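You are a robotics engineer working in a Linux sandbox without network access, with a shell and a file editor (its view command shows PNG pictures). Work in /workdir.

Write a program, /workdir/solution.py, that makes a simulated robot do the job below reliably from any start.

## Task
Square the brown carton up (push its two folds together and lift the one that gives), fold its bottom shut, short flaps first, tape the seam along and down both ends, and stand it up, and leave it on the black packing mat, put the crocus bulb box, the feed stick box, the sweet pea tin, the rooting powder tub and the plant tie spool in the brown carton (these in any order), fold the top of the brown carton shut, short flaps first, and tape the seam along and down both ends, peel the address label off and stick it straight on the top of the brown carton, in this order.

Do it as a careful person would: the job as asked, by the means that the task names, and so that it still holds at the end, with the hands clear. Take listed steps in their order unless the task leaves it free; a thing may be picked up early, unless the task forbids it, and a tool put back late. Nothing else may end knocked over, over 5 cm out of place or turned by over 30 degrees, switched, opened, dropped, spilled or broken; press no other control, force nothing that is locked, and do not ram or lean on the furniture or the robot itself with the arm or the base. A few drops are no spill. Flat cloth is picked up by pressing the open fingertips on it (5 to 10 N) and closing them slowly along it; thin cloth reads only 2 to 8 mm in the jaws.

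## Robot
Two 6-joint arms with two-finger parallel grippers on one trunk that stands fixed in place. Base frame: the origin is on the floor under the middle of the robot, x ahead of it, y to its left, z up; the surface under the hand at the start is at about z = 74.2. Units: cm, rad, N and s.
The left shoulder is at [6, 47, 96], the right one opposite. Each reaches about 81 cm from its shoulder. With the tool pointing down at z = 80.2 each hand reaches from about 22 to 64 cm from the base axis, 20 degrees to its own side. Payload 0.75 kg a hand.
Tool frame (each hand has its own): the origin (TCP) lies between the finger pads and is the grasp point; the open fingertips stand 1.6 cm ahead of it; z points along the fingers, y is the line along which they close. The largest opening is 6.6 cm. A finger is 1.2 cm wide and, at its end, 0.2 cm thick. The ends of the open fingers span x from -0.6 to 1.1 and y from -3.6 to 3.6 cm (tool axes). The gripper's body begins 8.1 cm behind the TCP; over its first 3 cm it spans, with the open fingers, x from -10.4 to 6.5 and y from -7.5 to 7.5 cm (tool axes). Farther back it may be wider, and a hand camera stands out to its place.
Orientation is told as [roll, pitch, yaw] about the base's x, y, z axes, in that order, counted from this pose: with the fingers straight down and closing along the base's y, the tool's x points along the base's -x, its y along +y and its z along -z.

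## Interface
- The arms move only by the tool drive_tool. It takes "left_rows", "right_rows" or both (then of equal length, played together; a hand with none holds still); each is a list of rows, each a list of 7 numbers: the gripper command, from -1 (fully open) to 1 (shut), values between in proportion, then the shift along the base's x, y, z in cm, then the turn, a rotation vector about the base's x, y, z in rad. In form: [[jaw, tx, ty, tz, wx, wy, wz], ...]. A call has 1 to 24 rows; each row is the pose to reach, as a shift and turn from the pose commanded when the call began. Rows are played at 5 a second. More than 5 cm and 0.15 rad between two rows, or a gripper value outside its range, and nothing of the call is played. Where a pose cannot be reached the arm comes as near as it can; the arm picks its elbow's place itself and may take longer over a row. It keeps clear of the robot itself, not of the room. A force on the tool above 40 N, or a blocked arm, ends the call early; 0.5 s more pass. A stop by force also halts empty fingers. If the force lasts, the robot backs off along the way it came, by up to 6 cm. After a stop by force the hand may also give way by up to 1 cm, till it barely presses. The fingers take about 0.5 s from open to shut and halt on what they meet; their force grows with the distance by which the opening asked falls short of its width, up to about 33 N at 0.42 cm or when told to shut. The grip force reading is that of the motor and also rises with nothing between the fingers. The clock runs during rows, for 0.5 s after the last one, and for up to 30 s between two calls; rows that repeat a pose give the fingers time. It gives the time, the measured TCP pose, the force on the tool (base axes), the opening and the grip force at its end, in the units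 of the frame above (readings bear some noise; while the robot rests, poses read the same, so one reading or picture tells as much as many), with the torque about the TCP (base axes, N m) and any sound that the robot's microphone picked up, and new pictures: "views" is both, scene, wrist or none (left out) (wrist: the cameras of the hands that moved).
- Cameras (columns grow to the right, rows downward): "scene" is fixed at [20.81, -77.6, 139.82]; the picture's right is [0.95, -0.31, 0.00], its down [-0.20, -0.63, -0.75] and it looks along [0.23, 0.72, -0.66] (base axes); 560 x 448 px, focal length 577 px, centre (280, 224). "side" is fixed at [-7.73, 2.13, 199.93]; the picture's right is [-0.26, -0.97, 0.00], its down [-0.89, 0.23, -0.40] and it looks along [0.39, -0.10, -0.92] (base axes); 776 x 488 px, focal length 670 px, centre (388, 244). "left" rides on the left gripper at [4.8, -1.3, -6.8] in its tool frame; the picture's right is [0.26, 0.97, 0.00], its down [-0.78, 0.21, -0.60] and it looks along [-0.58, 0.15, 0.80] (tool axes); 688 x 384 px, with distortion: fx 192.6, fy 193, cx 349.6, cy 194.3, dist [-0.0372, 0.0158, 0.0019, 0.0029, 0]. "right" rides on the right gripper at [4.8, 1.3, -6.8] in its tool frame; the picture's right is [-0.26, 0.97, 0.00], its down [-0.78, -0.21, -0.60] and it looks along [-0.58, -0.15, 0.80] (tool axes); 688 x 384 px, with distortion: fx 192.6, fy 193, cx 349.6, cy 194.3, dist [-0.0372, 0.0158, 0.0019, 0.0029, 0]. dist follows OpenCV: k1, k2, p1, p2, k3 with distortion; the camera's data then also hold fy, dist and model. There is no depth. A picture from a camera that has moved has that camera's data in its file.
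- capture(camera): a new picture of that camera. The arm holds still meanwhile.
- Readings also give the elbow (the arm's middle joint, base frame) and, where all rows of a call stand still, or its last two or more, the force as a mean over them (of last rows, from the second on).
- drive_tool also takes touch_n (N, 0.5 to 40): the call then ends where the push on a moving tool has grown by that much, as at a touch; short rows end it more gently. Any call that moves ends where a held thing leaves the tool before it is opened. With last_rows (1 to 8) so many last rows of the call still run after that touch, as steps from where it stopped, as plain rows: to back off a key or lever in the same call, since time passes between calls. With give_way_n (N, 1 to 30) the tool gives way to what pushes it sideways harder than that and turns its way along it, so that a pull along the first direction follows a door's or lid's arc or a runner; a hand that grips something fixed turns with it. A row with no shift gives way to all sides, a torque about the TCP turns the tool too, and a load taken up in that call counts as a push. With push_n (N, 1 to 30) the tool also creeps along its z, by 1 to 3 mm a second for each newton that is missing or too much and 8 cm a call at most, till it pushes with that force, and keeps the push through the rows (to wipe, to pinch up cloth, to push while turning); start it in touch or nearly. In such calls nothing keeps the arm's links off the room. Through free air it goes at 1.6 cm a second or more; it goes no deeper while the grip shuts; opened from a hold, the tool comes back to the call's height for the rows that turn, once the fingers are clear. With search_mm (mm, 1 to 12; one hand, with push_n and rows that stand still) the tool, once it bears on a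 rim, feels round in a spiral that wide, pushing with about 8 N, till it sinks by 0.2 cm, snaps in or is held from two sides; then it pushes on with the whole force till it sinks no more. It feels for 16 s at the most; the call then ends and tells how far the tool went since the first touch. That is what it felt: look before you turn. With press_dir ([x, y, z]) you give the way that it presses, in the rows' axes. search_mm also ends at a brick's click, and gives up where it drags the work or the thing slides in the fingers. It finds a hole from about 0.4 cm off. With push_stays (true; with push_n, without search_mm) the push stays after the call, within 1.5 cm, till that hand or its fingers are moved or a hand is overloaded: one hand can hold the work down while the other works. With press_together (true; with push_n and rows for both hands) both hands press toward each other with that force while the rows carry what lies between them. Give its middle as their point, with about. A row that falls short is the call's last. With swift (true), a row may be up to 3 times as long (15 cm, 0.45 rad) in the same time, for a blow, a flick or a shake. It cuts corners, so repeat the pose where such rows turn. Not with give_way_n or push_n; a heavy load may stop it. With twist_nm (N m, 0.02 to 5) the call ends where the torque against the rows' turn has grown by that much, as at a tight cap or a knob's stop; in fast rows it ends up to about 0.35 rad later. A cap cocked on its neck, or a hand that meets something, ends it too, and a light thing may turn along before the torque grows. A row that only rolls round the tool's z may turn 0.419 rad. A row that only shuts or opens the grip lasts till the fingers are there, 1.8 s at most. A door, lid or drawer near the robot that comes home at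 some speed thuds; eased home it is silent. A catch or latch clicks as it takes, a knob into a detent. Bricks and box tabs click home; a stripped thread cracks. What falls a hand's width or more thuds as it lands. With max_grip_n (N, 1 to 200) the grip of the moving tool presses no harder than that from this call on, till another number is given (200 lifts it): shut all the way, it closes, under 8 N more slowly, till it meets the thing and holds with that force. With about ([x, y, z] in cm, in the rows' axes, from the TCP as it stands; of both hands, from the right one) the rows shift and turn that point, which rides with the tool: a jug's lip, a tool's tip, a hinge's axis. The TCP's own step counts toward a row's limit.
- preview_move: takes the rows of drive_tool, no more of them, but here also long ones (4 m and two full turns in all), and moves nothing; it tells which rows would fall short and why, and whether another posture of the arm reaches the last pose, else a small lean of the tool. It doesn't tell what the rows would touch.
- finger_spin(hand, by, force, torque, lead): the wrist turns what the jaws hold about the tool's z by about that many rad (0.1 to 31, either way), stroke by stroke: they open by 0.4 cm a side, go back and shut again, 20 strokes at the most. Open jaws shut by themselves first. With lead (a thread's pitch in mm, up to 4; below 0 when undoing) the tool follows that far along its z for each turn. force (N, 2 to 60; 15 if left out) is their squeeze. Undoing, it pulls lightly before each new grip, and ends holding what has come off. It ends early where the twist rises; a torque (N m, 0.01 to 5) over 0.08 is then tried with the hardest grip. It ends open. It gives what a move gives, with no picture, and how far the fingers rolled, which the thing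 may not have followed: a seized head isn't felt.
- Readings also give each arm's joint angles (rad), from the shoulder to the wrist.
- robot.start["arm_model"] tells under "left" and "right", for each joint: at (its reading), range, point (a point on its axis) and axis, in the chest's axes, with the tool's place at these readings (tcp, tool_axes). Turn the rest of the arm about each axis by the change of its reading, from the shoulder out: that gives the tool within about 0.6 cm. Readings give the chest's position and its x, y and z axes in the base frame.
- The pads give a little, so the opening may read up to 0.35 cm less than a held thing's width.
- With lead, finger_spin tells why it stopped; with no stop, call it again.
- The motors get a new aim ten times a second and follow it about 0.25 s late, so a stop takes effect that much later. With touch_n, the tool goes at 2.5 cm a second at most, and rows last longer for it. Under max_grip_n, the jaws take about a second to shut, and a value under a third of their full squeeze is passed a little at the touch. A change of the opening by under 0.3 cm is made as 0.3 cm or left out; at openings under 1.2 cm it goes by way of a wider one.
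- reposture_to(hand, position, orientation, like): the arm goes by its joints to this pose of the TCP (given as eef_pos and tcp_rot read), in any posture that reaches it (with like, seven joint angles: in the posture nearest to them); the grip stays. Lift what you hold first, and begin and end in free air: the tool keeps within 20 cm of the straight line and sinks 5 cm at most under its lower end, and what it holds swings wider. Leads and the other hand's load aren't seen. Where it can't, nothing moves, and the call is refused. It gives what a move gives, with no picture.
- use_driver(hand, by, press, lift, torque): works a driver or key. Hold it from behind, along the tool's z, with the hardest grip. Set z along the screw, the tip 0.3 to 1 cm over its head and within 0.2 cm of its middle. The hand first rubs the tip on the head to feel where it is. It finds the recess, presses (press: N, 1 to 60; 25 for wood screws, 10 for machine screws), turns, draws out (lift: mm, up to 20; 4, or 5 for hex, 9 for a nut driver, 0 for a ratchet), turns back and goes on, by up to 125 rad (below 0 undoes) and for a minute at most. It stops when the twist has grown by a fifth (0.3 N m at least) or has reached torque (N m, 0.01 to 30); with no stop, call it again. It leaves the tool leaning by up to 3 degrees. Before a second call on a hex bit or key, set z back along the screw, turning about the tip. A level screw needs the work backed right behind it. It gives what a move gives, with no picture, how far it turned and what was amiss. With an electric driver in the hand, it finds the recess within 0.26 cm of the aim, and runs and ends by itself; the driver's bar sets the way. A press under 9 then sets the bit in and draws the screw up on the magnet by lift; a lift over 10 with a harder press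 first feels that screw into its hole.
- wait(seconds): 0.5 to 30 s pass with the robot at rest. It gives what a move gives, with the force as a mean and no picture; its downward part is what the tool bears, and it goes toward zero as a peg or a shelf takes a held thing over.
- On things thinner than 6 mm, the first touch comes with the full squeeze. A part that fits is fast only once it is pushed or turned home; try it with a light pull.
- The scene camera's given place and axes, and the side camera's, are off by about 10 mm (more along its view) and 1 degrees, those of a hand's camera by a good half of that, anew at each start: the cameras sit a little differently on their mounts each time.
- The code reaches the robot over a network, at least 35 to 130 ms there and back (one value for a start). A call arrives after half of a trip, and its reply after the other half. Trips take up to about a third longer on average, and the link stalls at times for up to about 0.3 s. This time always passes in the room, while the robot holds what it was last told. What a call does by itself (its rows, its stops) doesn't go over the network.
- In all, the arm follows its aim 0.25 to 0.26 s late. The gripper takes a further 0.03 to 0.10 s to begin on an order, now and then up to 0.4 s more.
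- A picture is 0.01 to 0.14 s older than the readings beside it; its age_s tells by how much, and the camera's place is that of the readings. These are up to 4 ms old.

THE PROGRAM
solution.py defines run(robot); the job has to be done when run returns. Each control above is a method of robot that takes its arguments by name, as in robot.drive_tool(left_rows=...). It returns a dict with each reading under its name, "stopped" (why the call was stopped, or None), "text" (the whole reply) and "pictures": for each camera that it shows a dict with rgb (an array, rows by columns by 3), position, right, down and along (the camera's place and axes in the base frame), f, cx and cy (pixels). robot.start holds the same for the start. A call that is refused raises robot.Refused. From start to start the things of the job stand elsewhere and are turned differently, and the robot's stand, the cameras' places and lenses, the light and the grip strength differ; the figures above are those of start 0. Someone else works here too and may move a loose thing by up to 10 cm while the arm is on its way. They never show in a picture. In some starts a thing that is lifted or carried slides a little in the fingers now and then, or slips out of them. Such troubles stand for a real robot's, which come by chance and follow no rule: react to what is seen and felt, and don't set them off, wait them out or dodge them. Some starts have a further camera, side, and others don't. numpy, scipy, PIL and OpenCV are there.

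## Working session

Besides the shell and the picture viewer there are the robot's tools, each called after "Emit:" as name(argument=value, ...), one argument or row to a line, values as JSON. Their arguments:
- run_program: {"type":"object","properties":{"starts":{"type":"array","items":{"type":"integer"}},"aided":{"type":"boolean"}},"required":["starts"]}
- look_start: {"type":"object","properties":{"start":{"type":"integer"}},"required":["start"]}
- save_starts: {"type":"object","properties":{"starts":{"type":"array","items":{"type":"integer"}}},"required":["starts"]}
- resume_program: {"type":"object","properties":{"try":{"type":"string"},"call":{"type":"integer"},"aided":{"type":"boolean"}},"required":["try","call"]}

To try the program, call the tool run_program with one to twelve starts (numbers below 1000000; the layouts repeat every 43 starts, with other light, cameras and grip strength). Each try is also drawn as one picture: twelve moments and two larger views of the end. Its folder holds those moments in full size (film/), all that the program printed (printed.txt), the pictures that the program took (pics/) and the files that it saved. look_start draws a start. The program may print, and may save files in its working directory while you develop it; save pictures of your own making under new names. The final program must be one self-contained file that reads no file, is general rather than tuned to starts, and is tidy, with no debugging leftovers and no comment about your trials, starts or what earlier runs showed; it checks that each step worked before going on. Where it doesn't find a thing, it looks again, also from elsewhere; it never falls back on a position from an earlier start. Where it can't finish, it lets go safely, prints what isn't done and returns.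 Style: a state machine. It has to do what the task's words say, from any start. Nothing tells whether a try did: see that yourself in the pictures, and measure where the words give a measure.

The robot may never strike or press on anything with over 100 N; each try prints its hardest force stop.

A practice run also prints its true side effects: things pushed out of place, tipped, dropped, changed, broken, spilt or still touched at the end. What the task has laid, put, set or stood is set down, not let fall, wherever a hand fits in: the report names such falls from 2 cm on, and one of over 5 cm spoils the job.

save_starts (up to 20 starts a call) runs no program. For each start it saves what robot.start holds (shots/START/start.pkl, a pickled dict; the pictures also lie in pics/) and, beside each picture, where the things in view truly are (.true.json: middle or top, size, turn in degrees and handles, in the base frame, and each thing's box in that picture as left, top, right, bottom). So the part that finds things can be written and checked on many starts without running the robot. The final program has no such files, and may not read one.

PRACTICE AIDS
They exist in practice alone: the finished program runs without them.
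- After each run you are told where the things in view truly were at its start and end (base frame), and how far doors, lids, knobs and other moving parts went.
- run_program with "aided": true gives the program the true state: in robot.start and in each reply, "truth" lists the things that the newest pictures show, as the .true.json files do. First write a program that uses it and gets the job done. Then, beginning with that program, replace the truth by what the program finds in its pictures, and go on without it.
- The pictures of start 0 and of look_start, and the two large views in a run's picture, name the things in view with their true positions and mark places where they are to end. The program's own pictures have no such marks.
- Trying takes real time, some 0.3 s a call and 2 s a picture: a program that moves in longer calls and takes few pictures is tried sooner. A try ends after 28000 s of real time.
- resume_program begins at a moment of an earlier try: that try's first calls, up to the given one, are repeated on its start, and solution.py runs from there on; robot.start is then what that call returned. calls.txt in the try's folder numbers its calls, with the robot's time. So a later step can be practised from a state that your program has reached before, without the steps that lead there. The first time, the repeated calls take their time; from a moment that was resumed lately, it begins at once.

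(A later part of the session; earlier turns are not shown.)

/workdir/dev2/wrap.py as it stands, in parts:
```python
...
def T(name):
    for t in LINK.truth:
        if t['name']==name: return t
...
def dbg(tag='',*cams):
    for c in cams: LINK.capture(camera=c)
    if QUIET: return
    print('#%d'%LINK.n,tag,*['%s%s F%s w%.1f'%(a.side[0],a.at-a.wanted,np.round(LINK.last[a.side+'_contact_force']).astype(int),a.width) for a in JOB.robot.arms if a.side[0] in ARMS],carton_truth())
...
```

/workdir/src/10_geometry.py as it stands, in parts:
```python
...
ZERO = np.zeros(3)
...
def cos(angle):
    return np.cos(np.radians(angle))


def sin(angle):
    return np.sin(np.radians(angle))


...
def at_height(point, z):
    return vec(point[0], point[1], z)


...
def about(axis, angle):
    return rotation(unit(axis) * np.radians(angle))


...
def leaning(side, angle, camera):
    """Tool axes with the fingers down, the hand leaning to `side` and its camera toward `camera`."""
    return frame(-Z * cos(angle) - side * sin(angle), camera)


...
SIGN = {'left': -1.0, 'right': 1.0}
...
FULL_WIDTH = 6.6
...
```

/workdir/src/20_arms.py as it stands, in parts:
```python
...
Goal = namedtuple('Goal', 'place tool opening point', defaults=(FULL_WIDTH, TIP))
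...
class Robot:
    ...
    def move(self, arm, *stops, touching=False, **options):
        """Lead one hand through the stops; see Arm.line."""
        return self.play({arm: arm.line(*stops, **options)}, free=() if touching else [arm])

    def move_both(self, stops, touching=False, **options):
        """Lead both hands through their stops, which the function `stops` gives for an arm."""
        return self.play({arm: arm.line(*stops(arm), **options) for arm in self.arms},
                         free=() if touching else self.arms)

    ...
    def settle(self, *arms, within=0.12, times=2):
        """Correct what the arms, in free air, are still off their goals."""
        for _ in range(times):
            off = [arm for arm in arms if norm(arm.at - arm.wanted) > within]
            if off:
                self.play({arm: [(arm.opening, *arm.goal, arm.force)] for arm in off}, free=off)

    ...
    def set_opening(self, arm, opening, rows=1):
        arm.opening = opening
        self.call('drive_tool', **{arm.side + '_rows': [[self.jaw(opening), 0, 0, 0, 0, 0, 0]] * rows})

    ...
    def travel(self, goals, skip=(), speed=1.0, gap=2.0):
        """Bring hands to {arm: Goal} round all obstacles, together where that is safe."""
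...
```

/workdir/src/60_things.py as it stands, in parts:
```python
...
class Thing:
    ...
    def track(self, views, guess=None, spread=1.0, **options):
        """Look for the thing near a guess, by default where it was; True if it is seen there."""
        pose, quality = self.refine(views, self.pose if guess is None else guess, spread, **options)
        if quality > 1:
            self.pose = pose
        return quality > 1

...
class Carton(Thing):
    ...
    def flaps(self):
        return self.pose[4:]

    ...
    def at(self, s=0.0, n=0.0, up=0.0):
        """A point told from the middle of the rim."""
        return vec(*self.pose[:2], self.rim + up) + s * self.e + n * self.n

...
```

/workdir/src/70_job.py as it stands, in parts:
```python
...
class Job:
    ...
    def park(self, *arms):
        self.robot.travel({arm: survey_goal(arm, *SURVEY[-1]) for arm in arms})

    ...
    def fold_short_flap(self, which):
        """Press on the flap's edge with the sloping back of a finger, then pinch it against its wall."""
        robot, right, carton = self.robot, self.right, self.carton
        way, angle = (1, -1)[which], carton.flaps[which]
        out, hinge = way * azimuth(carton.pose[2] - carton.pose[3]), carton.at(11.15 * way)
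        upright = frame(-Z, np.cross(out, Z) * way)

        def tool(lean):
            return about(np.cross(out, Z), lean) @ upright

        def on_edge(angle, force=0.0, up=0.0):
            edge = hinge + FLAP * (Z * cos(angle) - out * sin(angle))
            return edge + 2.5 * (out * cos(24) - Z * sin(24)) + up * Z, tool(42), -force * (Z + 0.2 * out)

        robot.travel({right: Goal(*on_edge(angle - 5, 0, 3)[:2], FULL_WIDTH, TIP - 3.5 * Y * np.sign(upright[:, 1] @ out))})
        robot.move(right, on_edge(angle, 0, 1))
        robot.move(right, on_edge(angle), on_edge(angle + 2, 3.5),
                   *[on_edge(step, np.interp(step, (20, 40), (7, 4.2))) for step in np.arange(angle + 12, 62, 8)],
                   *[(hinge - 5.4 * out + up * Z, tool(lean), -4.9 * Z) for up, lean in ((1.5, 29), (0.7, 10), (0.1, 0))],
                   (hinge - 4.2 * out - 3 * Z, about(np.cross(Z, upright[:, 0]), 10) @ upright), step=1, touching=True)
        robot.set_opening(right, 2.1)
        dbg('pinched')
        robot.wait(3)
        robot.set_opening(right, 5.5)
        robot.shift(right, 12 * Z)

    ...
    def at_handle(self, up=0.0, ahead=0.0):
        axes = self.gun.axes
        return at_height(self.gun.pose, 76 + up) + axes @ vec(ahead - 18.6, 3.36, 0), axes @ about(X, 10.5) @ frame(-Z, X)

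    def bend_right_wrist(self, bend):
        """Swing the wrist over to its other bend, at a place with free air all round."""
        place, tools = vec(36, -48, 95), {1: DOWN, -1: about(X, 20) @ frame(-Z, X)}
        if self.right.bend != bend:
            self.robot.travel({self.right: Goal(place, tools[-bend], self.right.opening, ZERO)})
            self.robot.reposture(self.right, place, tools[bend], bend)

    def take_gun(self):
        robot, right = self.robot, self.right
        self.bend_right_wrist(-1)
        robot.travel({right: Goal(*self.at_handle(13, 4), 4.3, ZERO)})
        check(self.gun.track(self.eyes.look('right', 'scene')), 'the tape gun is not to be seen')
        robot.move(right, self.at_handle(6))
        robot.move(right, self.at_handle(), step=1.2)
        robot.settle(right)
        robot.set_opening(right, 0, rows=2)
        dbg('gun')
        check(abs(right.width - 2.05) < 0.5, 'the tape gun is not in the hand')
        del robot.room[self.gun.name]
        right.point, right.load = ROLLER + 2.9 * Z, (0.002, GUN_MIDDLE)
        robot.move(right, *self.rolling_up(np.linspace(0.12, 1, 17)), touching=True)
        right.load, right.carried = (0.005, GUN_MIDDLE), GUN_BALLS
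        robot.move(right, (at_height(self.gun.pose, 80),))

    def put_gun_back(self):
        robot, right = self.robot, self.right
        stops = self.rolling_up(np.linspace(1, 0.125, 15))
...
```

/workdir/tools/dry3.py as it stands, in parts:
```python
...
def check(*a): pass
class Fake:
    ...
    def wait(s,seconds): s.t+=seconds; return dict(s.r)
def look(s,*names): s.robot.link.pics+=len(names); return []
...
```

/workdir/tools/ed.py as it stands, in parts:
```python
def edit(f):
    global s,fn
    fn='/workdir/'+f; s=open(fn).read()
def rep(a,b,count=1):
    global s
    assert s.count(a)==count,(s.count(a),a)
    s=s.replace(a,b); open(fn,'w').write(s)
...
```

View /workdir/runs/091_start9/film.png

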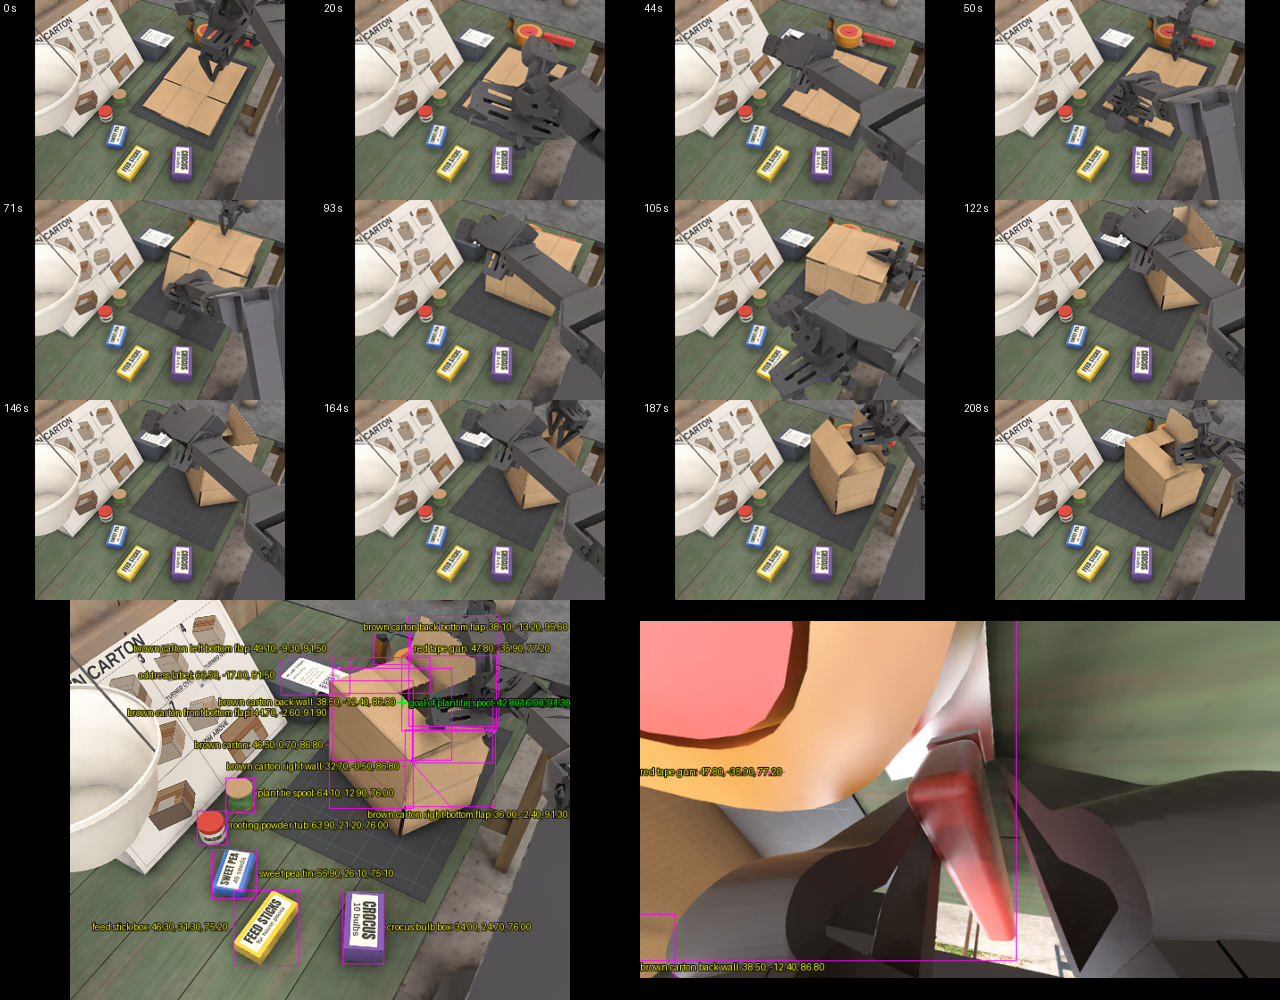

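```bash
cd /workdir; cat dev/gun.py dev/tp.py; cat tools/ed.py
```

```text
def gunR(th,travel=-X):
    gx=-np.sin(rad(th))*travel-np.cos(rad(th))*Z; gy=np.sin(rad(th))*Z-np.cos(rad(th))*travel
    return np.column_stack([gx,gy,np.cross(gx,gy)])
G2T=np.diag([1.0,-1.0,-1.0])
def gstate(b):
    t=b.T('red tape gun'); return t and (t['centre'],t['yaw'],t['tilt'],t['handles'])
def rollup(roller,Rg,R1,s0):
    w=logR(R1@Rg.T); path=[]
    for s in np.linspace(s0,1,17):
        Rk=rotv(w*s)@Rg; gz=Rk[:,2]
        path.append((V(*roller[:2],74.1+1.2*np.sqrt(1-gz[2]**2)),Rk@G2T))
    return path
def takegun(b,e,gxg=-18.6):
    R=b.R; t=b.T('red tape gun') or dict(centre=[42.9,-35.8],yaw=5)
    Rg=Rz(rad(t['yaw'])); roller=V(*t['centre'][:2],76.9)+Rg@V(14.15,-5.05,0)
    g=roller+Rg@V(gxg,3.36,-0.9); Rt=Rg@Rx(rad(9))@G2T
    travel(b,{R:(g+24*Z,R0,O,-0.3)}); reposture(b,R,g+20*Z,Rt,-1)
    b.go(R,g+8*Z,Rt,off=O); b.go(R,g+3*Z,off=O,fix=1); b.go(R,g,off=O,step=1,fix=1,say=1)
    b.jaws({R:1},2)
    off=G2T.T@(Rg.T@(roller-R.p)); foot=off+V(0,0,2.9); b.mem['off']=off; b.mem['gun']=(roller,Rg)
    R1=gunR(10,-e); path=rollup(roller,Rg,R1,0.12)
    R.load=(0.002,V(8.6,-0.6,-0.9))
    b.play({R:R.line(path,off=foot)},free=False)
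    R.load=(0.005,V(8.6,-0.6,-0.9))
    b.go(R,V(*roller[:2],80),R1@G2T,off=foot,say=1)
    R.held=np.array([[18.6,3.36,-.9,3.2],[15,1,-.9,3.5],[8.1,-2.3,-.9,6.2],[-4.9,0,-.9,2.5],[-9,0,-.9,2]]); R.point=off
    return off
def look(b,a,target,frm,up=Z,jaw=-1):
    d=unit(np.array(target)-frm); R=frame(d,up); R=R@Ry(rad(17))
    b.go(a,frm-R@V(4.8,-1.3 if a.h=='left' else 1.3,-6.8),R,off=O,jaw=jaw)
def putgun(b,e):
    R=b.R; off=b.mem['off']; roller,Rg=b.mem['gun']; foot=off+V(0,0,2.9); R1=gunR(10,-e)
    travel(b,{R:(V(*roller[:2],82),R1@G2T,foot,None)})
    path=rollup(roller,Rg,R1,0.0)[::-1]
    b.go(R,path[0][0]+1.2*Z,off=foot,step=1.5,fix=1)
    R.load=(0.002,R.load[1]); R.held=np.zeros((0,4)); R.point=TIP
    b.play({R:R.line(path[:-2],off=foot)},free=False)
    R.load=(0,O); g=roller+Rg@V(-18.6,3.36,-0.9); Rt=Rg@Rx(rad(9))@G2T
    b.go(R,g,Rt,off=O,step=1,free=False,say=1); b.jaws({R:-0.3},2); b.snap('scene'); print(gstate(b))
    b.go(R,g+20*Z,off=O)
def gunner(b):
    L,R=b.L,b.R; c,e,n=b.mem['c']; off=b.mem['off']
    def W(s,z,th,fe=0,fz=0): return c+s*e+z*Z,gunR(th,-e)@G2T,fe*e+fz*Z
    def run(wps,*cams,step=1.0,free=False):
        b.play({R:R.line(wps,step,0.08,off=off)},free=free); b.snap(*cams); d=R.at(off)-c
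        g=gstate(b); tr=''
        if g:
            v=V(*g[3][0])-g[0]; th=np.degrees(np.arctan2(-v@e,v[2]))-10.2; p=g[0]+gunR(th,-e)@V(14.15,-5.05,0)-c; tr=V(p@e,p@n,p[2],th)
        t=b.T('brown carton inside'); k=t and V(*t['top'])-c
        print(b.n,'s,n,z',V(d@e,d@n,d[2]),'true',tr,'F',R.F,'w',R.width,'carton',t and (V(k@e,k@n),t['yaw']))
    return W,run
def edit(f):
    global s,fn
    fn='/workdir/'+f; s=open(fn).read()
def rep(a,b,count=1):
    global s
    assert s.count(a)==count,(s.count(a),a)
    s=s.replace(a,b); open(fn,'w').write(s)
def cut(a,b,new):
    "replace from a up to (not including) b"
    global s
    assert s.count(a)==1,(s.count(a),a)
    i=s.index(a); j=s.index(b,i+len(a)) if b else len(s)
    s=s[:i]+new+s[j:]; open(fn,'w').write(s)
```

View /workdir/runs/091_start9/fit115_tape.png

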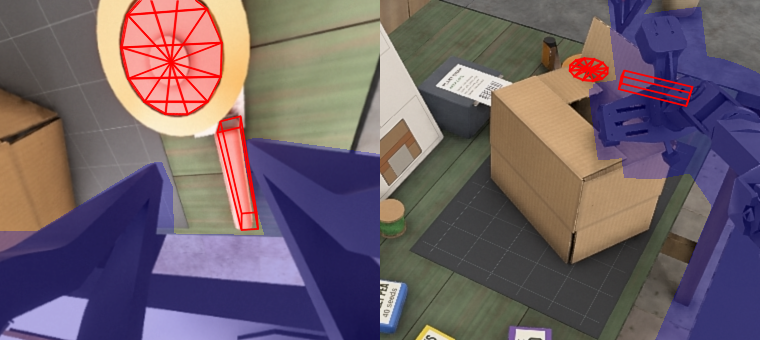

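```bash
cd /workdir; grep -h "s,n,z" runs/*/printed.txt | tail -32 | cut -c1-200; grep -l "s,n,z" runs/*/printed.txt | tail -5
```

```text
310 s,n,z [-10.37   0.07  -5.89] true [-12.25  -0.07  -7.37  50.73] F [-5.6 -3.5  0.4] w 2.15 carton (array([ 0.64, -0.35]), 138.0)
312 s,n,z [-10.53  -0.05  -6.37] true [-12.79  -0.35  -7.71  41.8 ] F [-4.8 11.4 -7.7] w 2.15 carton (array([ 0.64, -0.35]), 138.0)
314 s,n,z [-10.95   0.07  -5.98] true [-13.3   -0.35  -7.18  35.17] F [-5.5 10.1 -4. ] w 2.15 carton (array([ 0.64, -0.35]), 138.0)
316 s,n,z [-11.48   0.2   -5.84] true [-14.08  -0.42  -6.84  28.55] F [-6.3 11.7 -4.3] w 2.17 carton (array([ 0.64, -0.35]), 139.0)
319 s,n,z [-16.76  -0.     5.26] true [-18.89   0.14   4.68  18.78] F [ -0.2  -0.3 -10.1] w 2.15 carton (array([ 0.64, -0.35]), 138.0)
151 s,n,z [-11.82   0.15   0.91] true [-12.17  -0.29   0.61  63.18] F [-3.7 -4.   0.6] w 2.05 carton (array([0.32, 0.18]), 134.0)
153 s,n,z [-11.79   0.7    0.87] true [-12.09  -0.58   0.6   65.85] F [-6.6 11.3  9.2] w 2.05 carton (array([0.32, 0.18]), 134.0)
155 s,n,z [-12.24   0.88  -0.01] true [-12.13  -0.8    0.63  70.07] F [-7.4 12.5 12.9] w 2.11 carton (array([0.32, 0.18]), 134.0)
157 s,n,z [-12.92   0.76  -2.44] true [-11.81  -1.32   0.79  79.2 ] F [-9.6 15.3 12.3] w 2.36 carton (array([0.53, 0.26]), 135.0)
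159 s,n,z [-13.44   0.57  -2.21] true [-11.75  -1.72   0.84  70.14] F [-10.7  15.4  10.4] w 2.36 carton (array([0.53, 0.26]), 135.0)
161 s,n,z [-13.81   0.71  -1.94] true [-11.83  -1.69   0.8   62.59] F [-13.2  16.2  14.1] w 2.36 carton (array([0.53, 0.26]), 135.0)
163 s,n,z [-13.54   1.14  -1.2 ] true [-11.9   -1.52   0.7   53.99] F [-11.   15.3  17.6] w 2.3 carton (array([0.6 , 0.33]), 135.0)
166 s,n,z [-16.96   0.1    5.23] true [-17.9   -0.53   5.22  27.57] F [-0.5  0.8 -8.9] w 1.98 carton (array([0.6 , 0.33]), 135.0)
151 s,n,z [-12.77   0.08  -0.71] true [-12.94  -0.08  -0.91  59.62] F [ 0.2  1.4 -2.3] w 2.05 carton (array([0.32, 0.18]), 134.0)
153 s,n,z [-11.5   -0.1   -1.12] true [-12.51  -0.63  -2.15  58.22] F [-4.  13.7 -7.8] w 2.13 carton (array([0.32, 0.18]), 134.0)
155 s,n,z [-11.41  -0.02  -1.37] true [-12.48  -0.77  -2.44  57.66] F [-4.8  5.  -0.2] w 2.13 carton (array([0.32, 0.18]), 134.0)
157 s,n,z [-11.35  -0.05  -2.67] true [-12.62  -0.7   -3.79  57.34] F [-3.7  5.6  0.3] w 2.13 carton (array([0.32, 0.18]), 134.0)
159 s,n,z [-11.31  -0.05  -4.11] true [-12.51  -0.77  -5.26  57.5 ] F [-3.4  4.   1.1] w 2.13 carton (array([0.32, 0.18]), 134.0)
161 s,n,z [-12.73  -0.11  -7.9 ] true [-14.49  -0.45  -8.82  39.61] F [ 0.   9.2 -8.8] w 2.13 carton (array([0.32, 0.18]), 134.0)
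163 s,n,z [-12.61  -0.03  -7.37] true [-14.43  -0.57  -8.14  34.19] F [-3.  10.7 -7. ] w 2.13 carton (array([0.32, 0.18]), 134.0)
165 s,n,z [-13.55  -0.05  -7.03] true [-15.42  -0.69  -7.62  26.49] F [-3.4 11.5 -5. ] w 2.13 carton (array([0.32, 0.18]), 134.0)
167 s,n,z [-14.42   0.02  -6.45] true [-16.47  -0.81  -6.92  18.12] F [-3.6 11.8 -2.2] w 2.13 carton (array([0.32, 0.18]), 134.0)
170 s,n,z [-17.14   0.01  -6.1 ] true [-18.58   0.    -6.52  17.7 ] F [ 0.4 -8.5 -3.2] w 2.07 carton (array([0.32, 0.18]), 134.0)
172 s,n,z [-17.     0.08   5.22] true [-18.06   0.21   4.78  20.52] F [ 0.8  0.4 -9.8] w 2.07 carton (array([0.32, 0.18]), 134.0)
151 s,n,z [-11.35  -0.    -3.61] true [-12.43  -0.69  -4.56  56.22] F [-3.4  4.7 -0.6] w 2.13 carton (array([0.32, 0.18]), 134.0)
153 s,n,z [-11.23  -0.17  -4.71] true [-12.6   -0.68  -5.76  51.49] F [-3.9 12.8 -8.5] w 2.13 carton (array([0.32, 0.18]), 134.0)
155 s,n,z [-11.04  -0.09  -5.21] true [-12.59  -0.58  -6.23  46.31] F [-4.3 11.8 -7.5] w 2.13 carton (array([0.32, 0.18]), 134.0)
157 s,n,z [-10.95  -0.07  -5.53] true [-12.52  -0.57  -6.41  41.84] F [-3.4 12.5 -6.4] w 2.13 carton (array([0.32, 0.18]), 134.0)
159 s,n,z [-11.28   0.    -5.45] true [-13.05  -0.62  -6.33  37.11] F [-3.7 11.6 -4.1] w 2.13 carton (array([0.32, 0.18]), 134.0)
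161 s,n,z [-11.65   0.15  -5.45] true [-13.49  -0.76  -6.21  33.14] F [-4.1 12.1 -2.6] w 2.13 carton (array([0.32, 0.18]), 134.0)
164 s,n,z [-16.92   0.11  -5.97] true [-19.03  -0.46  -6.58  24.05] F [-0.5 -4.2 -5.8] w 2.13 carton (array([0.32, 0.18]), 134.0)
166 s,n,z [-17.03   0.01   5.18] true [-18.21  -0.     4.68  20.18] F [-0.1  0.2 -8.1] w 2.07 carton (array([0.32, 0.18]), 134.0)
runs/071_start21/printed.txt
runs/072_start21/printed.txt
runs/073_start21/printed.txt
runs/074_start21/printed.txt
runs/075_start21/printed.txt
```

```bash
cd /workdir; tail -5 runs/091_start9/calls.txt | cut -c1-300; ls runs/091_start9/pics | tail; python3 - <<'E'
import json,glob
for f in sorted(glob.glob('shots/9/pics/*true.json')):
    for t in json.load(open(f)):
        if 'gun' in t['name']: print(f,t)
E
grep -n "takegun" dev/*.py | head; grep -h "^.*w 2\.\|width" runs/06*/printed.txt | head -20 | cut -c1-200
```

```text
114 202.9 s capture
115 203.0 s capture
116 204.6 s drive_tool
117 206.2 s drive_tool
118 207.5 s drive_tool
130_scene.json
130_scene.png
131_right.json
131_right.png
132_left.json
132_left.png
136_right.json
136_right.png
137_scene.json
137_scene.png
dev/e15.py:4:    off=takegun(b); b.snap('right')
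dev/e32.py:5:    off=takegun(b); b.snap('scene')
dev/e36.py:5:    off=takegun(b,e); W,run=gunner(b); run([W(0,0,0)][:0]+[(None,None)],'scene')
dev/e43.py:8:    off=takegun(b,e); W,run=gunner(b)
dev/gun.py:13:def takegun(b,e,gxg=-18.6):
left_gripper_width: 6.57
right_gripper_width: 6.55Traceback (most recent call last):
  File "<stdin>", line 4, in <module>
TypeError: string indices must be integers, not 'str'
```

```bash
cd /workdir; mkdir -p dev2; cat > dev2/x1.py <<'E'
def x_moment(job):
    robot,left,right,carton=job.robot,job.left,job.right,job.carton
    e, n = carton.e, carton.n
    tools = {left: leaning(0.64 * n - 0.77 * e, 50, -0.77 * n - 0.64 * e) @ about(Z, -20), right: leaning(-n, 24, -n)}
    def on_flap(arm, angle, force=0.0, up=0.0, back=0.0, lever=5.3):
        out, late = -SIGN[arm.side] * n, np.clip((angle - 40) / 45, 0, 1)
        face = out * cos(angle) + Z * sin(angle)
        place = (carton.at(late * (1.2 if arm is right else -2.2), 0, 0.35 + up) + (7.7 + back) * out
                 + (lever - 0.8 * late) * (Z * cos(angle) - out * sin(angle)) + 0.5 * face)
        return place, tools[arm], -force * face
    robot.travel({arm: Goal(*on_flap(arm, -10, 0, 3, 3)[:2], opening) for arm, opening in ((right, FULL_WIDTH), (left, 0))})
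    lev={left:2,right:6}
    robot.move_both(lambda arm:[on_flap(arm,0,0,0,1.5,lev[arm])])
    for f in (0,2,4,6,8,10):
        robot.move_both(lambda arm:[on_flap(arm,0,f,0,0,lev[arm])],touching=True); dbg('f%d'%f,'scene')
    for a in (10,20,30,45,60):
        robot.move_both(lambda arm:[on_flap(arm,a*(arm is right),8*(1 if arm is right else cos(a)),0,0,lev[arm])],touching=True); dbg('a%d'%a,'scene')
    robot.move_both(lambda arm:[on_flap(arm,0,0,0,3,6)]); dbg('off','scene')
    job.park(left,right)
    job.bend_right_wrist(-1)
    robot.travel({right: Goal(*job.at_handle(13, 4), 4.3, ZERO)})
    job.gun.track(job.eyes.look('right', 'scene'))
    robot.move(right, job.at_handle(6)); robot.move(right, job.at_handle(), step=1.2); robot.settle(right)
    dbg('at','right','scene'); print(T('red tape gun'), right.p, right.tool)
    for k in range(3):
        robot.set_opening(right, 0, rows=2); dbg('shut %.1f'%right.grip,'right','scene'); print(T('red tape gun'))
    return 'done'
E
./mk -r 091 seal FIRST=x_moment FLAPS=bottom dev2/x1.py
```

```text
091_start9 97; 
```

Emit:
resume_program(
  try="091_start9",
  call=97,
  aided=true,
)

```text
start 9: the program ran to its end; ended at 205 s after 47 calls; force stops 0; side effects: sw gun is still touched; picture: runs/092_start9/film.png
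truly, at the start (base frame, cm): brown carton middle [43.5, 0.5, 74.4], turned -90.0 degrees; black packing mat top [43.5, -7.0, 74.2], turned 90.0 degrees; crocus bulb box middle [34.0, 24.7, 76.0], turned 116.0 degrees; brown carton inside top [39.0, 0.5, 82.0], turned -90.0 degrees; feed stick box middle [46.3, 31.3, 75.2], turned -90.0 degrees; sweet pea tin middle [55.9, 26.1, 75.1], turned -70.0 degrees; rooting powder tub middle [63.9, 21.2, 76.0], turned -90.0 degrees; plant tie spool middle [64.1, 12.9, 76.0], turned -165.0 degrees; address label middle [66.5, -17.0, 81.5], turned -90.0 degrees; brown carton back bottom flap middle [34.6, -14.5, 75.3], turned to 0.0 degrees (shut 90.0, open 0.0); brown carton back wall middle [43.5, -14.5, 75.3], turned to 178.0 degrees (shut 90.0, open 0.0); brown carton front bottom flap middle [34.6, 0.5, 74.4], turned to 0.0 degrees (shut 90.0, open 0.0); brown carton left bottom flap middle [35.0, 4.0, 75.0], turned to 0.0 degrees (shut 90.0, open 0.0); brown carton left wall middle [43.5, 4.0, 75.0], turned to 2.0 degrees (shut 90.0, open 0.0); brown carton back top flap middle [52.4, -14.5, 75.3], turned to 0.0 degrees (shut 90.0, open 0.0); brown carton front top flap middle [52.4, 0.5, 74.4], turned to 0.0 degrees (shut 90.0, open 0.0)
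truly, at the end (base frame, cm): brown carton middle [44.5, -7.1, 86.8], turned 135.0 degrees; black packing mat top [43.5, -7.0, 74.2], turned 90.0 degrees; crocus bulb box middle [34.0, 24.7, 76.0], turned 116.0 degrees; brown carton inside top [39.1, -12.5, 91.3], turned 135.0 degrees; feed stick box middle [46.3, 31.3, 75.2], turned -90.0 degrees; sweet pea tin middle [55.9, 26.1, 75.1], turned -70.0 degrees; rooting powder tub middle [63.9, 21.2, 76.0], turned -90.0 degrees; plant tie spool middle [64.1, 12.9, 76.0], turned -165.0 degrees; address label middle [66.5, -17.0, 81.5], turned -90.0 degrees; red tape gun middle [47.8, -35.9, 77.2], turned 5.0 degrees; brown carton left top flap middle [46.9, -20.2, 78.4], turned to -0.0 degrees (shut 90.0, open 0.0); brown carton left wall middle [46.9, -20.2, 86.8], turned to 87.7 degrees (shut 90.0, open 0.0); brown carton back top flap middle [33.4, -17.5, 78.0], turned to 2.0 degrees (shut 90.0, open 0.0); brown carton back wall middle [33.3, -17.6, 86.8], turned to 92.3 degrees (shut 90.0, open 0.0); brown carton left bottom flap middle [44.3, -17.4, 91.6], turned to 88.3 degrees (shut 90.0, open 0.0); brown carton back bottom flap middle [34.7, -16.2, 95.2], turned to 30.3 degrees (shut 90.0, open 0.0)
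truly, parts that move: brown carton back bottom flap turns from 90 (shut) to 0 (open) degrees: 0 at the start, -5 to 64.9 on the way, 30.3 at the end; brown carton back wall turns from 90 (shut) to 0 (open) degrees: 178 at the start, 46.5 to 178 on the way, 92.3 at the end; brown carton front bottom flap turns from 90 (shut) to 0 (open) degrees: 0 at the start, -0.1 to 4.2 on the way, 1.3 at the end; brown carton left bottom flap turns from 90 (shut) to 0 (open) degrees: 0 at the start, 0 to 154.5 on the way, 88.3 at the end; brown carton left wall turns from 90 (shut) to 0 (open) degrees: 2 at the start, 2 to 133.5 on the way, 87.7 at the end; brown carton back top flap turns from 90 (shut) to 0 (open) degrees: 0 at the start, -1.2 to 2.1 on the way, 2 at the end; brown carton front top flap turns from 90 (shut) to 0 (open) degrees: 0 at the start, -0.3 to 0.8 on the way, -0.1 at the end; brown carton left top flap turns from 90 (shut) to 0 (open) degrees: 0 at the start, 0 to 0 on the way, -0 at the end
135 t90 bbf8 bw92 fbf2 lbf88 rbf90 rw87
#109 f8 l[-0.8 -0.4 -0.4] F[10 -1  1] w0.0 r[0.6 0.2 0.3] F[-5 -5  0] w6.5 _[45.1 -6.5 86.8] y135 t90 bbf12 bw92 fbf3 lbf88 rbf90 rw87
#111 f10 l[-1.2 -0.6 -0.5] F[ 6  4 -1] w0.0 r[0.7 0.5 0.4] F[-5 -5  2] w6.5 _[44.8 -6.8 86.8] y135 t90 bbf16 bw92 fbf4 lbf88 rbf90 rw87
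#113 a10 l[-1.1 -0.6 -0.5] F[10 -2  1] w0.0 r[0.3 0.2 0.2] F[-8 -7  0] w6.5 _[44.8 -6.8 86.8] y135 t90 bbf21 bw92 fbf4 lbf88 rbf90 rw87
#115 a20 l[-1.1 -0.6 -0.5] F[7 0 0] w0.0 r[ 0.2  0.1 -0. ] F[-8 -8  0] w6.5 _[44.8 -6.8 86.8] y135 t90 bbf30 bw92 fbf4 lbf88 rbf90 rw87
#117 a30 l[-1.2 -0.6 -0.5] F[6 0 0] w0.0 r[ 0.2  0.  -0.3] F[-6 -7  2] w6.5 _[44.8 -6.8 86.8] y135 t90 bbf38 bw92 fbf4 lbf88 lw87 rbf90 rw87
#119 a45 l[-1.2 -0.5 -0.6] F[-1  6 -1] w0.0 r[-0.   0.  -0.4] F[-6 -6  2] w6.5 _[44.8 -6.8 86.8] y135 t90 bbf51 bw92 fbf4 lbf88 lw87 rbf90 rw87
#121 a60 l[-1.1 -0.6 -0.4] F[ 2 -1  0] w0.0 r[-0.3  0.3 -0.4] F[-6 -3  3] w6.5 _[44.8 -6.8 86.8] y135 t90 bbf64 bw92 fbf3 lbf88 lw87 rbf90 rw87
#123 off l[ 0.4  0.3 -0.4] F[-1  0 -4] w0.0 r[ 0.   0.1 -0.5] F[5 4 0] w6.5 _[44.5 -7.1 86.8] y135 t90 bbf30 bw92 fbf1 lbf88 lw87 rbf90 rw87
#129 see tape gun [ 62.1 -39.2   9.9] q0.5 moved 1.3 None
#135 at l[-0.3  0.1  0.1] F[ 2 -1  0] w6.6 r[ 0.4 -0.2  0. ] F[ 6 -1  2] w4.2 _[44.5 -7.1 86.8] y135 t90 bbf30 bw92 lbf88 lw87
{'name': 'red tape gun', 'centre': [47.9, -35.8, 76.9], 'size': [30.7, 12.5, 5.8], 'yaw': 5.0, 'tilt': 0, 'foot_top_z': [74.0, 79.8], 'handles': [[38.7, -38.3, 76.9]]} [ 43.1 -38.5  76. ] [[ 1.   0.1  0. ]
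 [ 0.1 -1.   0.2]
 [ 0.  -0.2 -1. ]]
#138 shut 33.1 l[-0.3  0.1  0.1] F[2 0 1] w6.6 r[ 0.2 -0.1  0. ] F[ 2 -1  3] w2.7 _[44.5 -7.1 86.8] y135 t90 bbf30 bw92 lbf88 lw87
{'name': 'red tape gun', 'centre': [47.8, -35.9, 77.2], 'size': [30.7, 12.5, 5.8], 'yaw': 5.0, 'tilt': 5, 'foot_top_z': [73.6, 80.9], 'handles': [[38.7, -38.4, 77.0]]}
#141 shut 33.4 l[-0.3  0.1  0.1] F[ 2 -1  1] w6.6 r[ 0.2 -0.1  0.1] F[3 0 2] w2.7 _[44.5 -7.1 86.8] y135 t90 bbf30 bw92 lbf88 lw87
{'name': 'red tape gun', 'centre': [47.8, -35.9, 77.2], 'size': [30.7, 12.5, 5.8], 'yaw': 5.0, 'tilt': 5, 'foot_top_z': [73.6, 80.9], 'handles': [[38.7, -38.4, 77.0]]}
#144 shut 32.9 l[-0.3  0.1  0.1] F[2 0 0] w6.6 r[ 0.2 -0.1  0.1] F[ 2 -1  2] w2.7 _[44.5 -7.1 86.8] y135 t90 bbf30 bw92 lbf88 lw87
{'name': 'red tape gun', 'centre': [47.8, -35.9, 77.2], 'size': [30.7, 12.5, 5.8], 'yaw': 5.0, 'tilt': 5, 'foot_top_z': [73.6, 80.9], 'handles': [[38.7, -38.4, 77.0]]}
end #144 t204 real 32
```

```bash
cd /workdir; head -7 runs/092_start9/printed.txt | cut -c1-200; ls runs/092_start9/pics | tail -16 | tr '\n' ' '; python3 - <<'E'
import cv2,glob,numpy as np
f=sorted(glob.glob('runs/092_start9/pics/*right.png')); print(f)
ims=[cv2.imread(x) for x in f[-4:-2]]
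cv2.imwrite('tmp/a.png',np.hstack(ims))
E
```

```text
== #97 t168 x_moment
#101 f0 l[ 0.1  0.1 -0.1] F[ 6 -3  1] w0.0 r[ 0.1 -0.  -0. ] F[-5 -4 -2] w6.5 _[45.6 -5.9 86.8] y135 t90 bbf0 bw92 fbf0 lbf88 rbf90 rw87
#103 f2 l[ 0.1  0.1 -0.3] F[ 6 -2  1] w0.0 r[0.3 0.1 0.1] F[-3 -2 -1] w6.5 _[45.6 -6.  86.8] y135 t90 bbf2 bw92 fbf0 lbf88 rbf90 rw87
#105 f4 l[-0.3 -0.1 -0.4] F[3 3 0] w0.0 r[0.3 0.1 0.2] F[-6 -6 -2] w6.5 _[45.4 -6.2 86.8] y135 t90 bbf5 bw92 fbf1 lbf88 rbf90 rw87
#107 f6 l[-0.6 -0.2 -0.4] F[3 3 0] w0.0 r[0.4 0.3 0.2] F[-7 -5 -1] w6.5 _[45.2 -6.3 86.8] y135 t90 bbf8 bw92 fbf2 lbf88 rbf90 rw87
#109 f8 l[-0.8 -0.4 -0.4] F[10 -1  1] w0.0 r[0.6 0.2 0.3] F[-5 -5  0] w6.5 _[45.1 -6.5 86.8] y135 t90 bbf12 bw92 fbf3 lbf88 rbf90 rw87
#111 f10 l[-1.2 -0.6 -0.5] F[ 6  4 -1] w0.0 r[0.7 0.5 0.4] F[-5 -5  2] w6.5 _[44.8 -6.8 86.8] y135 t90 bbf16 bw92 fbf4 lbf88 rbf90 rw87
157_right.json 157_right.png 158_scene.json 158_scene.png 160_right.json 160_right.png 161_scene.json 161_scene.png 163_right.json 163_right.png 164_scene.json 164_scene.png 166_right.json 166_right.png 167_scene.json 167_scene.png ['runs/092_start9/pics/151_right.png', 'runs/092_start9/pics/157_right.png', 'runs/092_start9/pics/160_right.png', 'runs/092_start9/pics/163_right.png', 'runs/092_start9/pics/166_right.png']
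```

View /workdir/tmp/a.png

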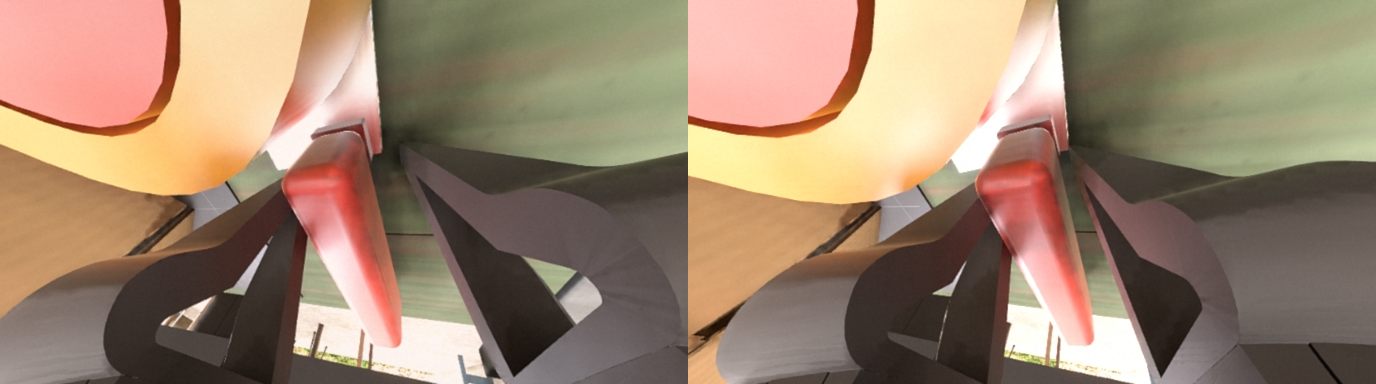

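```bash
cd /workdir; cat > tmp/e.py <<'E'
import sys; sys.path.insert(0,'tools')
from ed import *
edit('src/70_job.py')
rep("""        robot.set_opening(right, 2.1)
        dbg('pinched')
        robot.wait(3)""","""        robot.set_opening(right, 1.7)
        dbg('pinched')
        robot.wait(5)""")
rep("""        check(abs(right.width - 2.05) < 0.5, 'the tape gun is not in the hand')
""","""        check(1.6 < right.width < 3.3, 'the tape gun is not in the hand')
""")
rep("""        robot.move(right, (at_height(self.gun.pose, 80),))
""","""        robot.move(right, (at_height(self.gun.pose, 80),))
        dbg('up')
        check(abs(right.width - 2.1) < 0.3, 'the tape gun sits askew in the hand')
""")
rep("self.gun.track(self.eyes.look('right', 'scene'))","self.gun.track(self.eyes.look('right'))",2)
E
python3 tmp/e.py; ./mk -r 091 fold_short_flaps FLAPS=bottom
```

```text
091_start9 69; 
```

Emit:
resume_program(
  try="091_start9",
  call=69,
  aided=true,
)

```text
start 9: the program ran to its end; ended at 207 s after 45 calls; force stops 0; side effects: sw carton back bottom is still touched; sw carton front bottom is still touched; picture: runs/093_start9/film.png
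truly, at the start (base frame, cm): brown carton middle [43.5, 0.5, 74.4], turned -90.0 degrees; black packing mat top [43.5, -7.0, 74.2], turned 90.0 degrees; crocus bulb box middle [34.0, 24.7, 76.0], turned 116.0 degrees; brown carton inside top [39.0, 0.5, 82.0], turned -90.0 degrees; feed stick box middle [46.3, 31.3, 75.2], turned -90.0 degrees; sweet pea tin middle [55.9, 26.1, 75.1], turned -70.0 degrees; rooting powder tub middle [63.9, 21.2, 76.0], turned -90.0 degrees; plant tie spool middle [64.1, 12.9, 76.0], turned -165.0 degrees; address label middle [66.5, -17.0, 81.5], turned -90.0 degrees; brown carton back bottom flap middle [34.6, -14.5, 75.3], turned to 0.0 degrees (shut 90.0, open 0.0); brown carton back wall middle [43.5, -14.5, 75.3], turned to 178.0 degrees (shut 90.0, open 0.0); brown carton front bottom flap middle [34.6, 0.5, 74.4], turned to 0.0 degrees (shut 90.0, open 0.0); brown carton left bottom flap middle [35.0, 4.0, 75.0], turned to 0.0 degrees (shut 90.0, open 0.0); brown carton left wall middle [43.5, 4.0, 75.0], turned to 2.0 degrees (shut 90.0, open 0.0); brown carton back top flap middle [52.4, -14.5, 75.3], turned to 0.0 degrees (shut 90.0, open 0.0); brown carton front top flap middle [52.4, 0.5, 74.4], turned to 0.0 degrees (shut 90.0, open 0.0)
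truly, at the end (base frame, cm): brown carton middle [47.4, 0.9, 86.8], turned 147.0 degrees; black packing mat top [43.5, -7.0, 74.2], turned 90.0 degrees; crocus bulb box middle [34.0, 24.7, 76.0], turned 116.0 degrees; brown carton inside top [43.2, -5.5, 91.3], turned 147.0 degrees; feed stick box middle [46.3, 31.3, 75.2], turned -90.0 degrees; sweet pea tin middle [55.9, 26.1, 75.1], turned -70.0 degrees; rooting powder tub middle [63.9, 21.2, 76.0], turned -90.0 degrees; plant tie spool middle [64.1, 12.9, 76.0], turned -165.0 degrees; address label middle [66.5, -17.0, 81.5], turned -90.0 degrees; brown carton back bottom flap middle [37.5, -13.1, 95.3], turned to -27.6 degrees (shut 90.0, open 0.0); brown carton right bottom flap middle [36.7, -1.5, 91.1], turned to 96.2 degrees (shut 90.0, open 0.0); brown carton back wall middle [38.5, -11.6, 86.8], turned to 92.6 degrees (shut 90.0, open 0.0); brown carton front bottom flap middle [45.8, -1.5, 94.4], turned to 48.7 degrees (shut 90.0, open 0.0); brown carton right wall middle [33.6, 0.7, 86.8], turned to 87.4 degrees (shut 90.0, open 0.0); red tape gun middle [47.9, -35.8, 76.9], turned 5.0 degrees; brown carton left bottom flap middle [49.2, -9.3, 91.3], turned to 92.8 degrees (shut 90.0, open 0.0)
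truly, parts that move: brown carton back bottom flap turns from 90 (shut) to 0 (open) degrees: 0 at the start, -27.6 to 1.7 on the way, -27.6 at the end; brown carton back wall turns from 90 (shut) to 0 (open) degrees: 178 at the start, 46.5 to 178 on the way, 92.6 at the end; brown carton front bottom flap turns from 90 (shut) to 0 (open) degrees: 0 at the start, -0.3 to 90.5 on the way, 48.7 at the end; brown carton left bottom flap turns from 90 (shut) to 0 (open) degrees: 0 at the start, 0 to 156.3 on the way, 92.8 at the end; brown carton left wall turns from 90 (shut) to 0 (open) degrees: 2 at the start, 2 to 133.5 on the way, 87.4 at the end; brown carton back top flap turns from 90 (shut) to 0 (open) degrees: 0 at the start, -1.7 to 3.2 on the way, 3.2 at the end; brown carton front top flap turns from 90 (shut) to 0 (open) degrees: 0 at the start, 0 to 0.7 on the way, 0.6 at the end; brown carton left top flap turns from 90 (shut) to 0 (open) degrees: 0 at the start, 0 to 0 on the way, 0 at the end
== #69 t119 fold_short_flaps
#73 see carton [ 39.7 -10.7 -45.5   1.5   1.7   3.7   5.    2.5] q1.5 moved 0.7 carton off [0.3 0.5 0.5]_[45.7 -5.1 86.8] y135 t90 bbf0 bw92 fbf0 lbf0 lw87 rbf0 rw87
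#78 pinched l[ 0.1 -0.1  0.2] F[-2  2  0] w6.6 r[-0.2 -0.4 -0.6] F[2 1 1] w1.8 _[45.7 -5.7 86.8] y132 t90 bbf-1 bw89 fbf0 lbf156 lw90 rbf0
#85 see carton [ 40.4 -12.  -48.7   0.1 119.7   2.1   4.8   0.4] q1.6 moved 1.5 carton off [0.1 0.5 0.7]_[46.5 -6.6 86.8] y132 t90 bbf-1 bw91 fbf0 lbf93 lw89 rbf0 rw89
#90 pinched l[ 0.  -0.2  0. ] F[-2  1  0] w6.6 r[-0.5 -0.3 -1.2] F[4 7 1] w1.6 _[46.5 -6.9 86.8] y134 t90 bbf-1 bw92 fbf0 rbf162 rw87
#97 see carton [ 39.6 -11.7 -46.3   1.5  90.   93.1   3.9   0.8] q1.5 moved 0.9 carton off [0.4 0.6 1.3]_[45.7 -6.1 86.8] y135 t90 bbf-1 bw92 fbf0 lbf93 lw87 rbf96 rw87
== #97 t171 seal
#101 right down l[ 3.1  2.4 -0.5] F[11  1  0] w0.0 r[-0.8 -0.5 -0.9] F[-6 -4 15] w6.5 _[48.3 -3.6 86.8] y134 t90 bbf1 bw92 fbf8 lbf93 lw87 rbf96
#102 down l[-0.2  0.1 -0.7] F[ 2 -1 12] w0.0 r[-0.6 -0.3 -0.9] F[-4 -2 11] w6.6 _[47.6 -2.5 86.8] y134 t90 bbf1 bw87 fbf90 lbf93 lw92 rbf96 rw92
#106 held l[0.6 0.1 2. ] F[-2  3 26] w6.3 r[ 0.2 -0.2 -0.6] F[4 2 0] w6.6 _[47.4  1.  86.8] y147 t90 bbf-27 bw92 fbf48 lbf92 rbf96 rw87
#110 see carton [ 42.7  -5.6 -35.4   1.9  90.   90.   90.   90. ] q1.4 moved 6.8 carton off [0.3 0.5 2.4]_[47.4  1.  86.8] y147 t90 bbf-27 bw92 fbf48 lbf92 rbf96 rw87
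#114 see tape gun [ 67.4 -42.6   1.2] q0.2 moved 6.3 None
Traceback Failed the tape gun is not to be seen [('seal', 1382), ('take_gun', 1449), ('check', 29)]
end #114 t207 real 73
```

```bash
cd /workdir; cat > dev2/x1.py <<'E'
def x_moment(job):
    robot,left,right,carton=job.robot,job.left,job.right,job.carton
    e, n = carton.e, carton.n
    tools = {left: leaning(0.64 * n - 0.77 * e, 50, -0.77 * n - 0.64 * e) @ about(Z, -20), right: leaning(-n, 24, -n)}
    first = {left: carton.flaps[2], right: carton.flaps[3]}
    def on_flap(arm, angle, force=0.0, up=0.0, back=0.0, lever=5.3):
        out, late = -SIGN[arm.side] * n, np.clip((angle - 40) / 45, 0, 1)
        face = out * cos(angle) + Z * sin(angle)
        place = (carton.at(late * (1.2 if arm is right else -2.2), 0, 0.35 + up) + (7.7 + back) * out
                 + (lever - 0.8 * late) * (Z * cos(angle) - out * sin(angle)) + 0.5 * face)
        return place, tools[arm], -force * face
    robot.travel({arm: Goal(*on_flap(arm, first[arm] - 10, 0, 3, 3)[:2], opening)
                      for arm, opening in ((right, FULL_WIDTH), (left, 0))})
    levers = {left: 2.8, right: 5.3}
    robot.move_both(lambda arm: [on_flap(arm, first[arm] - 10, 0, 0, 1.5, levers[arm])])
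    robot.move_both(lambda arm: [on_flap(arm, angle, 0, 0, 0, levers[arm])
                                     for angle in np.linspace(first[arm] - 10, max(first[arm], 0), 6)], touching=True)
    dbg('0','right','side')
    for a in (8,16,30,45):
        robot.move(right,on_flap(right,a,2),touching=True); dbg('a%d'%a,'right','side')
    return 'done'
E
./mk -r 093 seal FIRST=x_moment FLAPS=bottom dev2/x1.py
```

```text
093_start9 97; 
```

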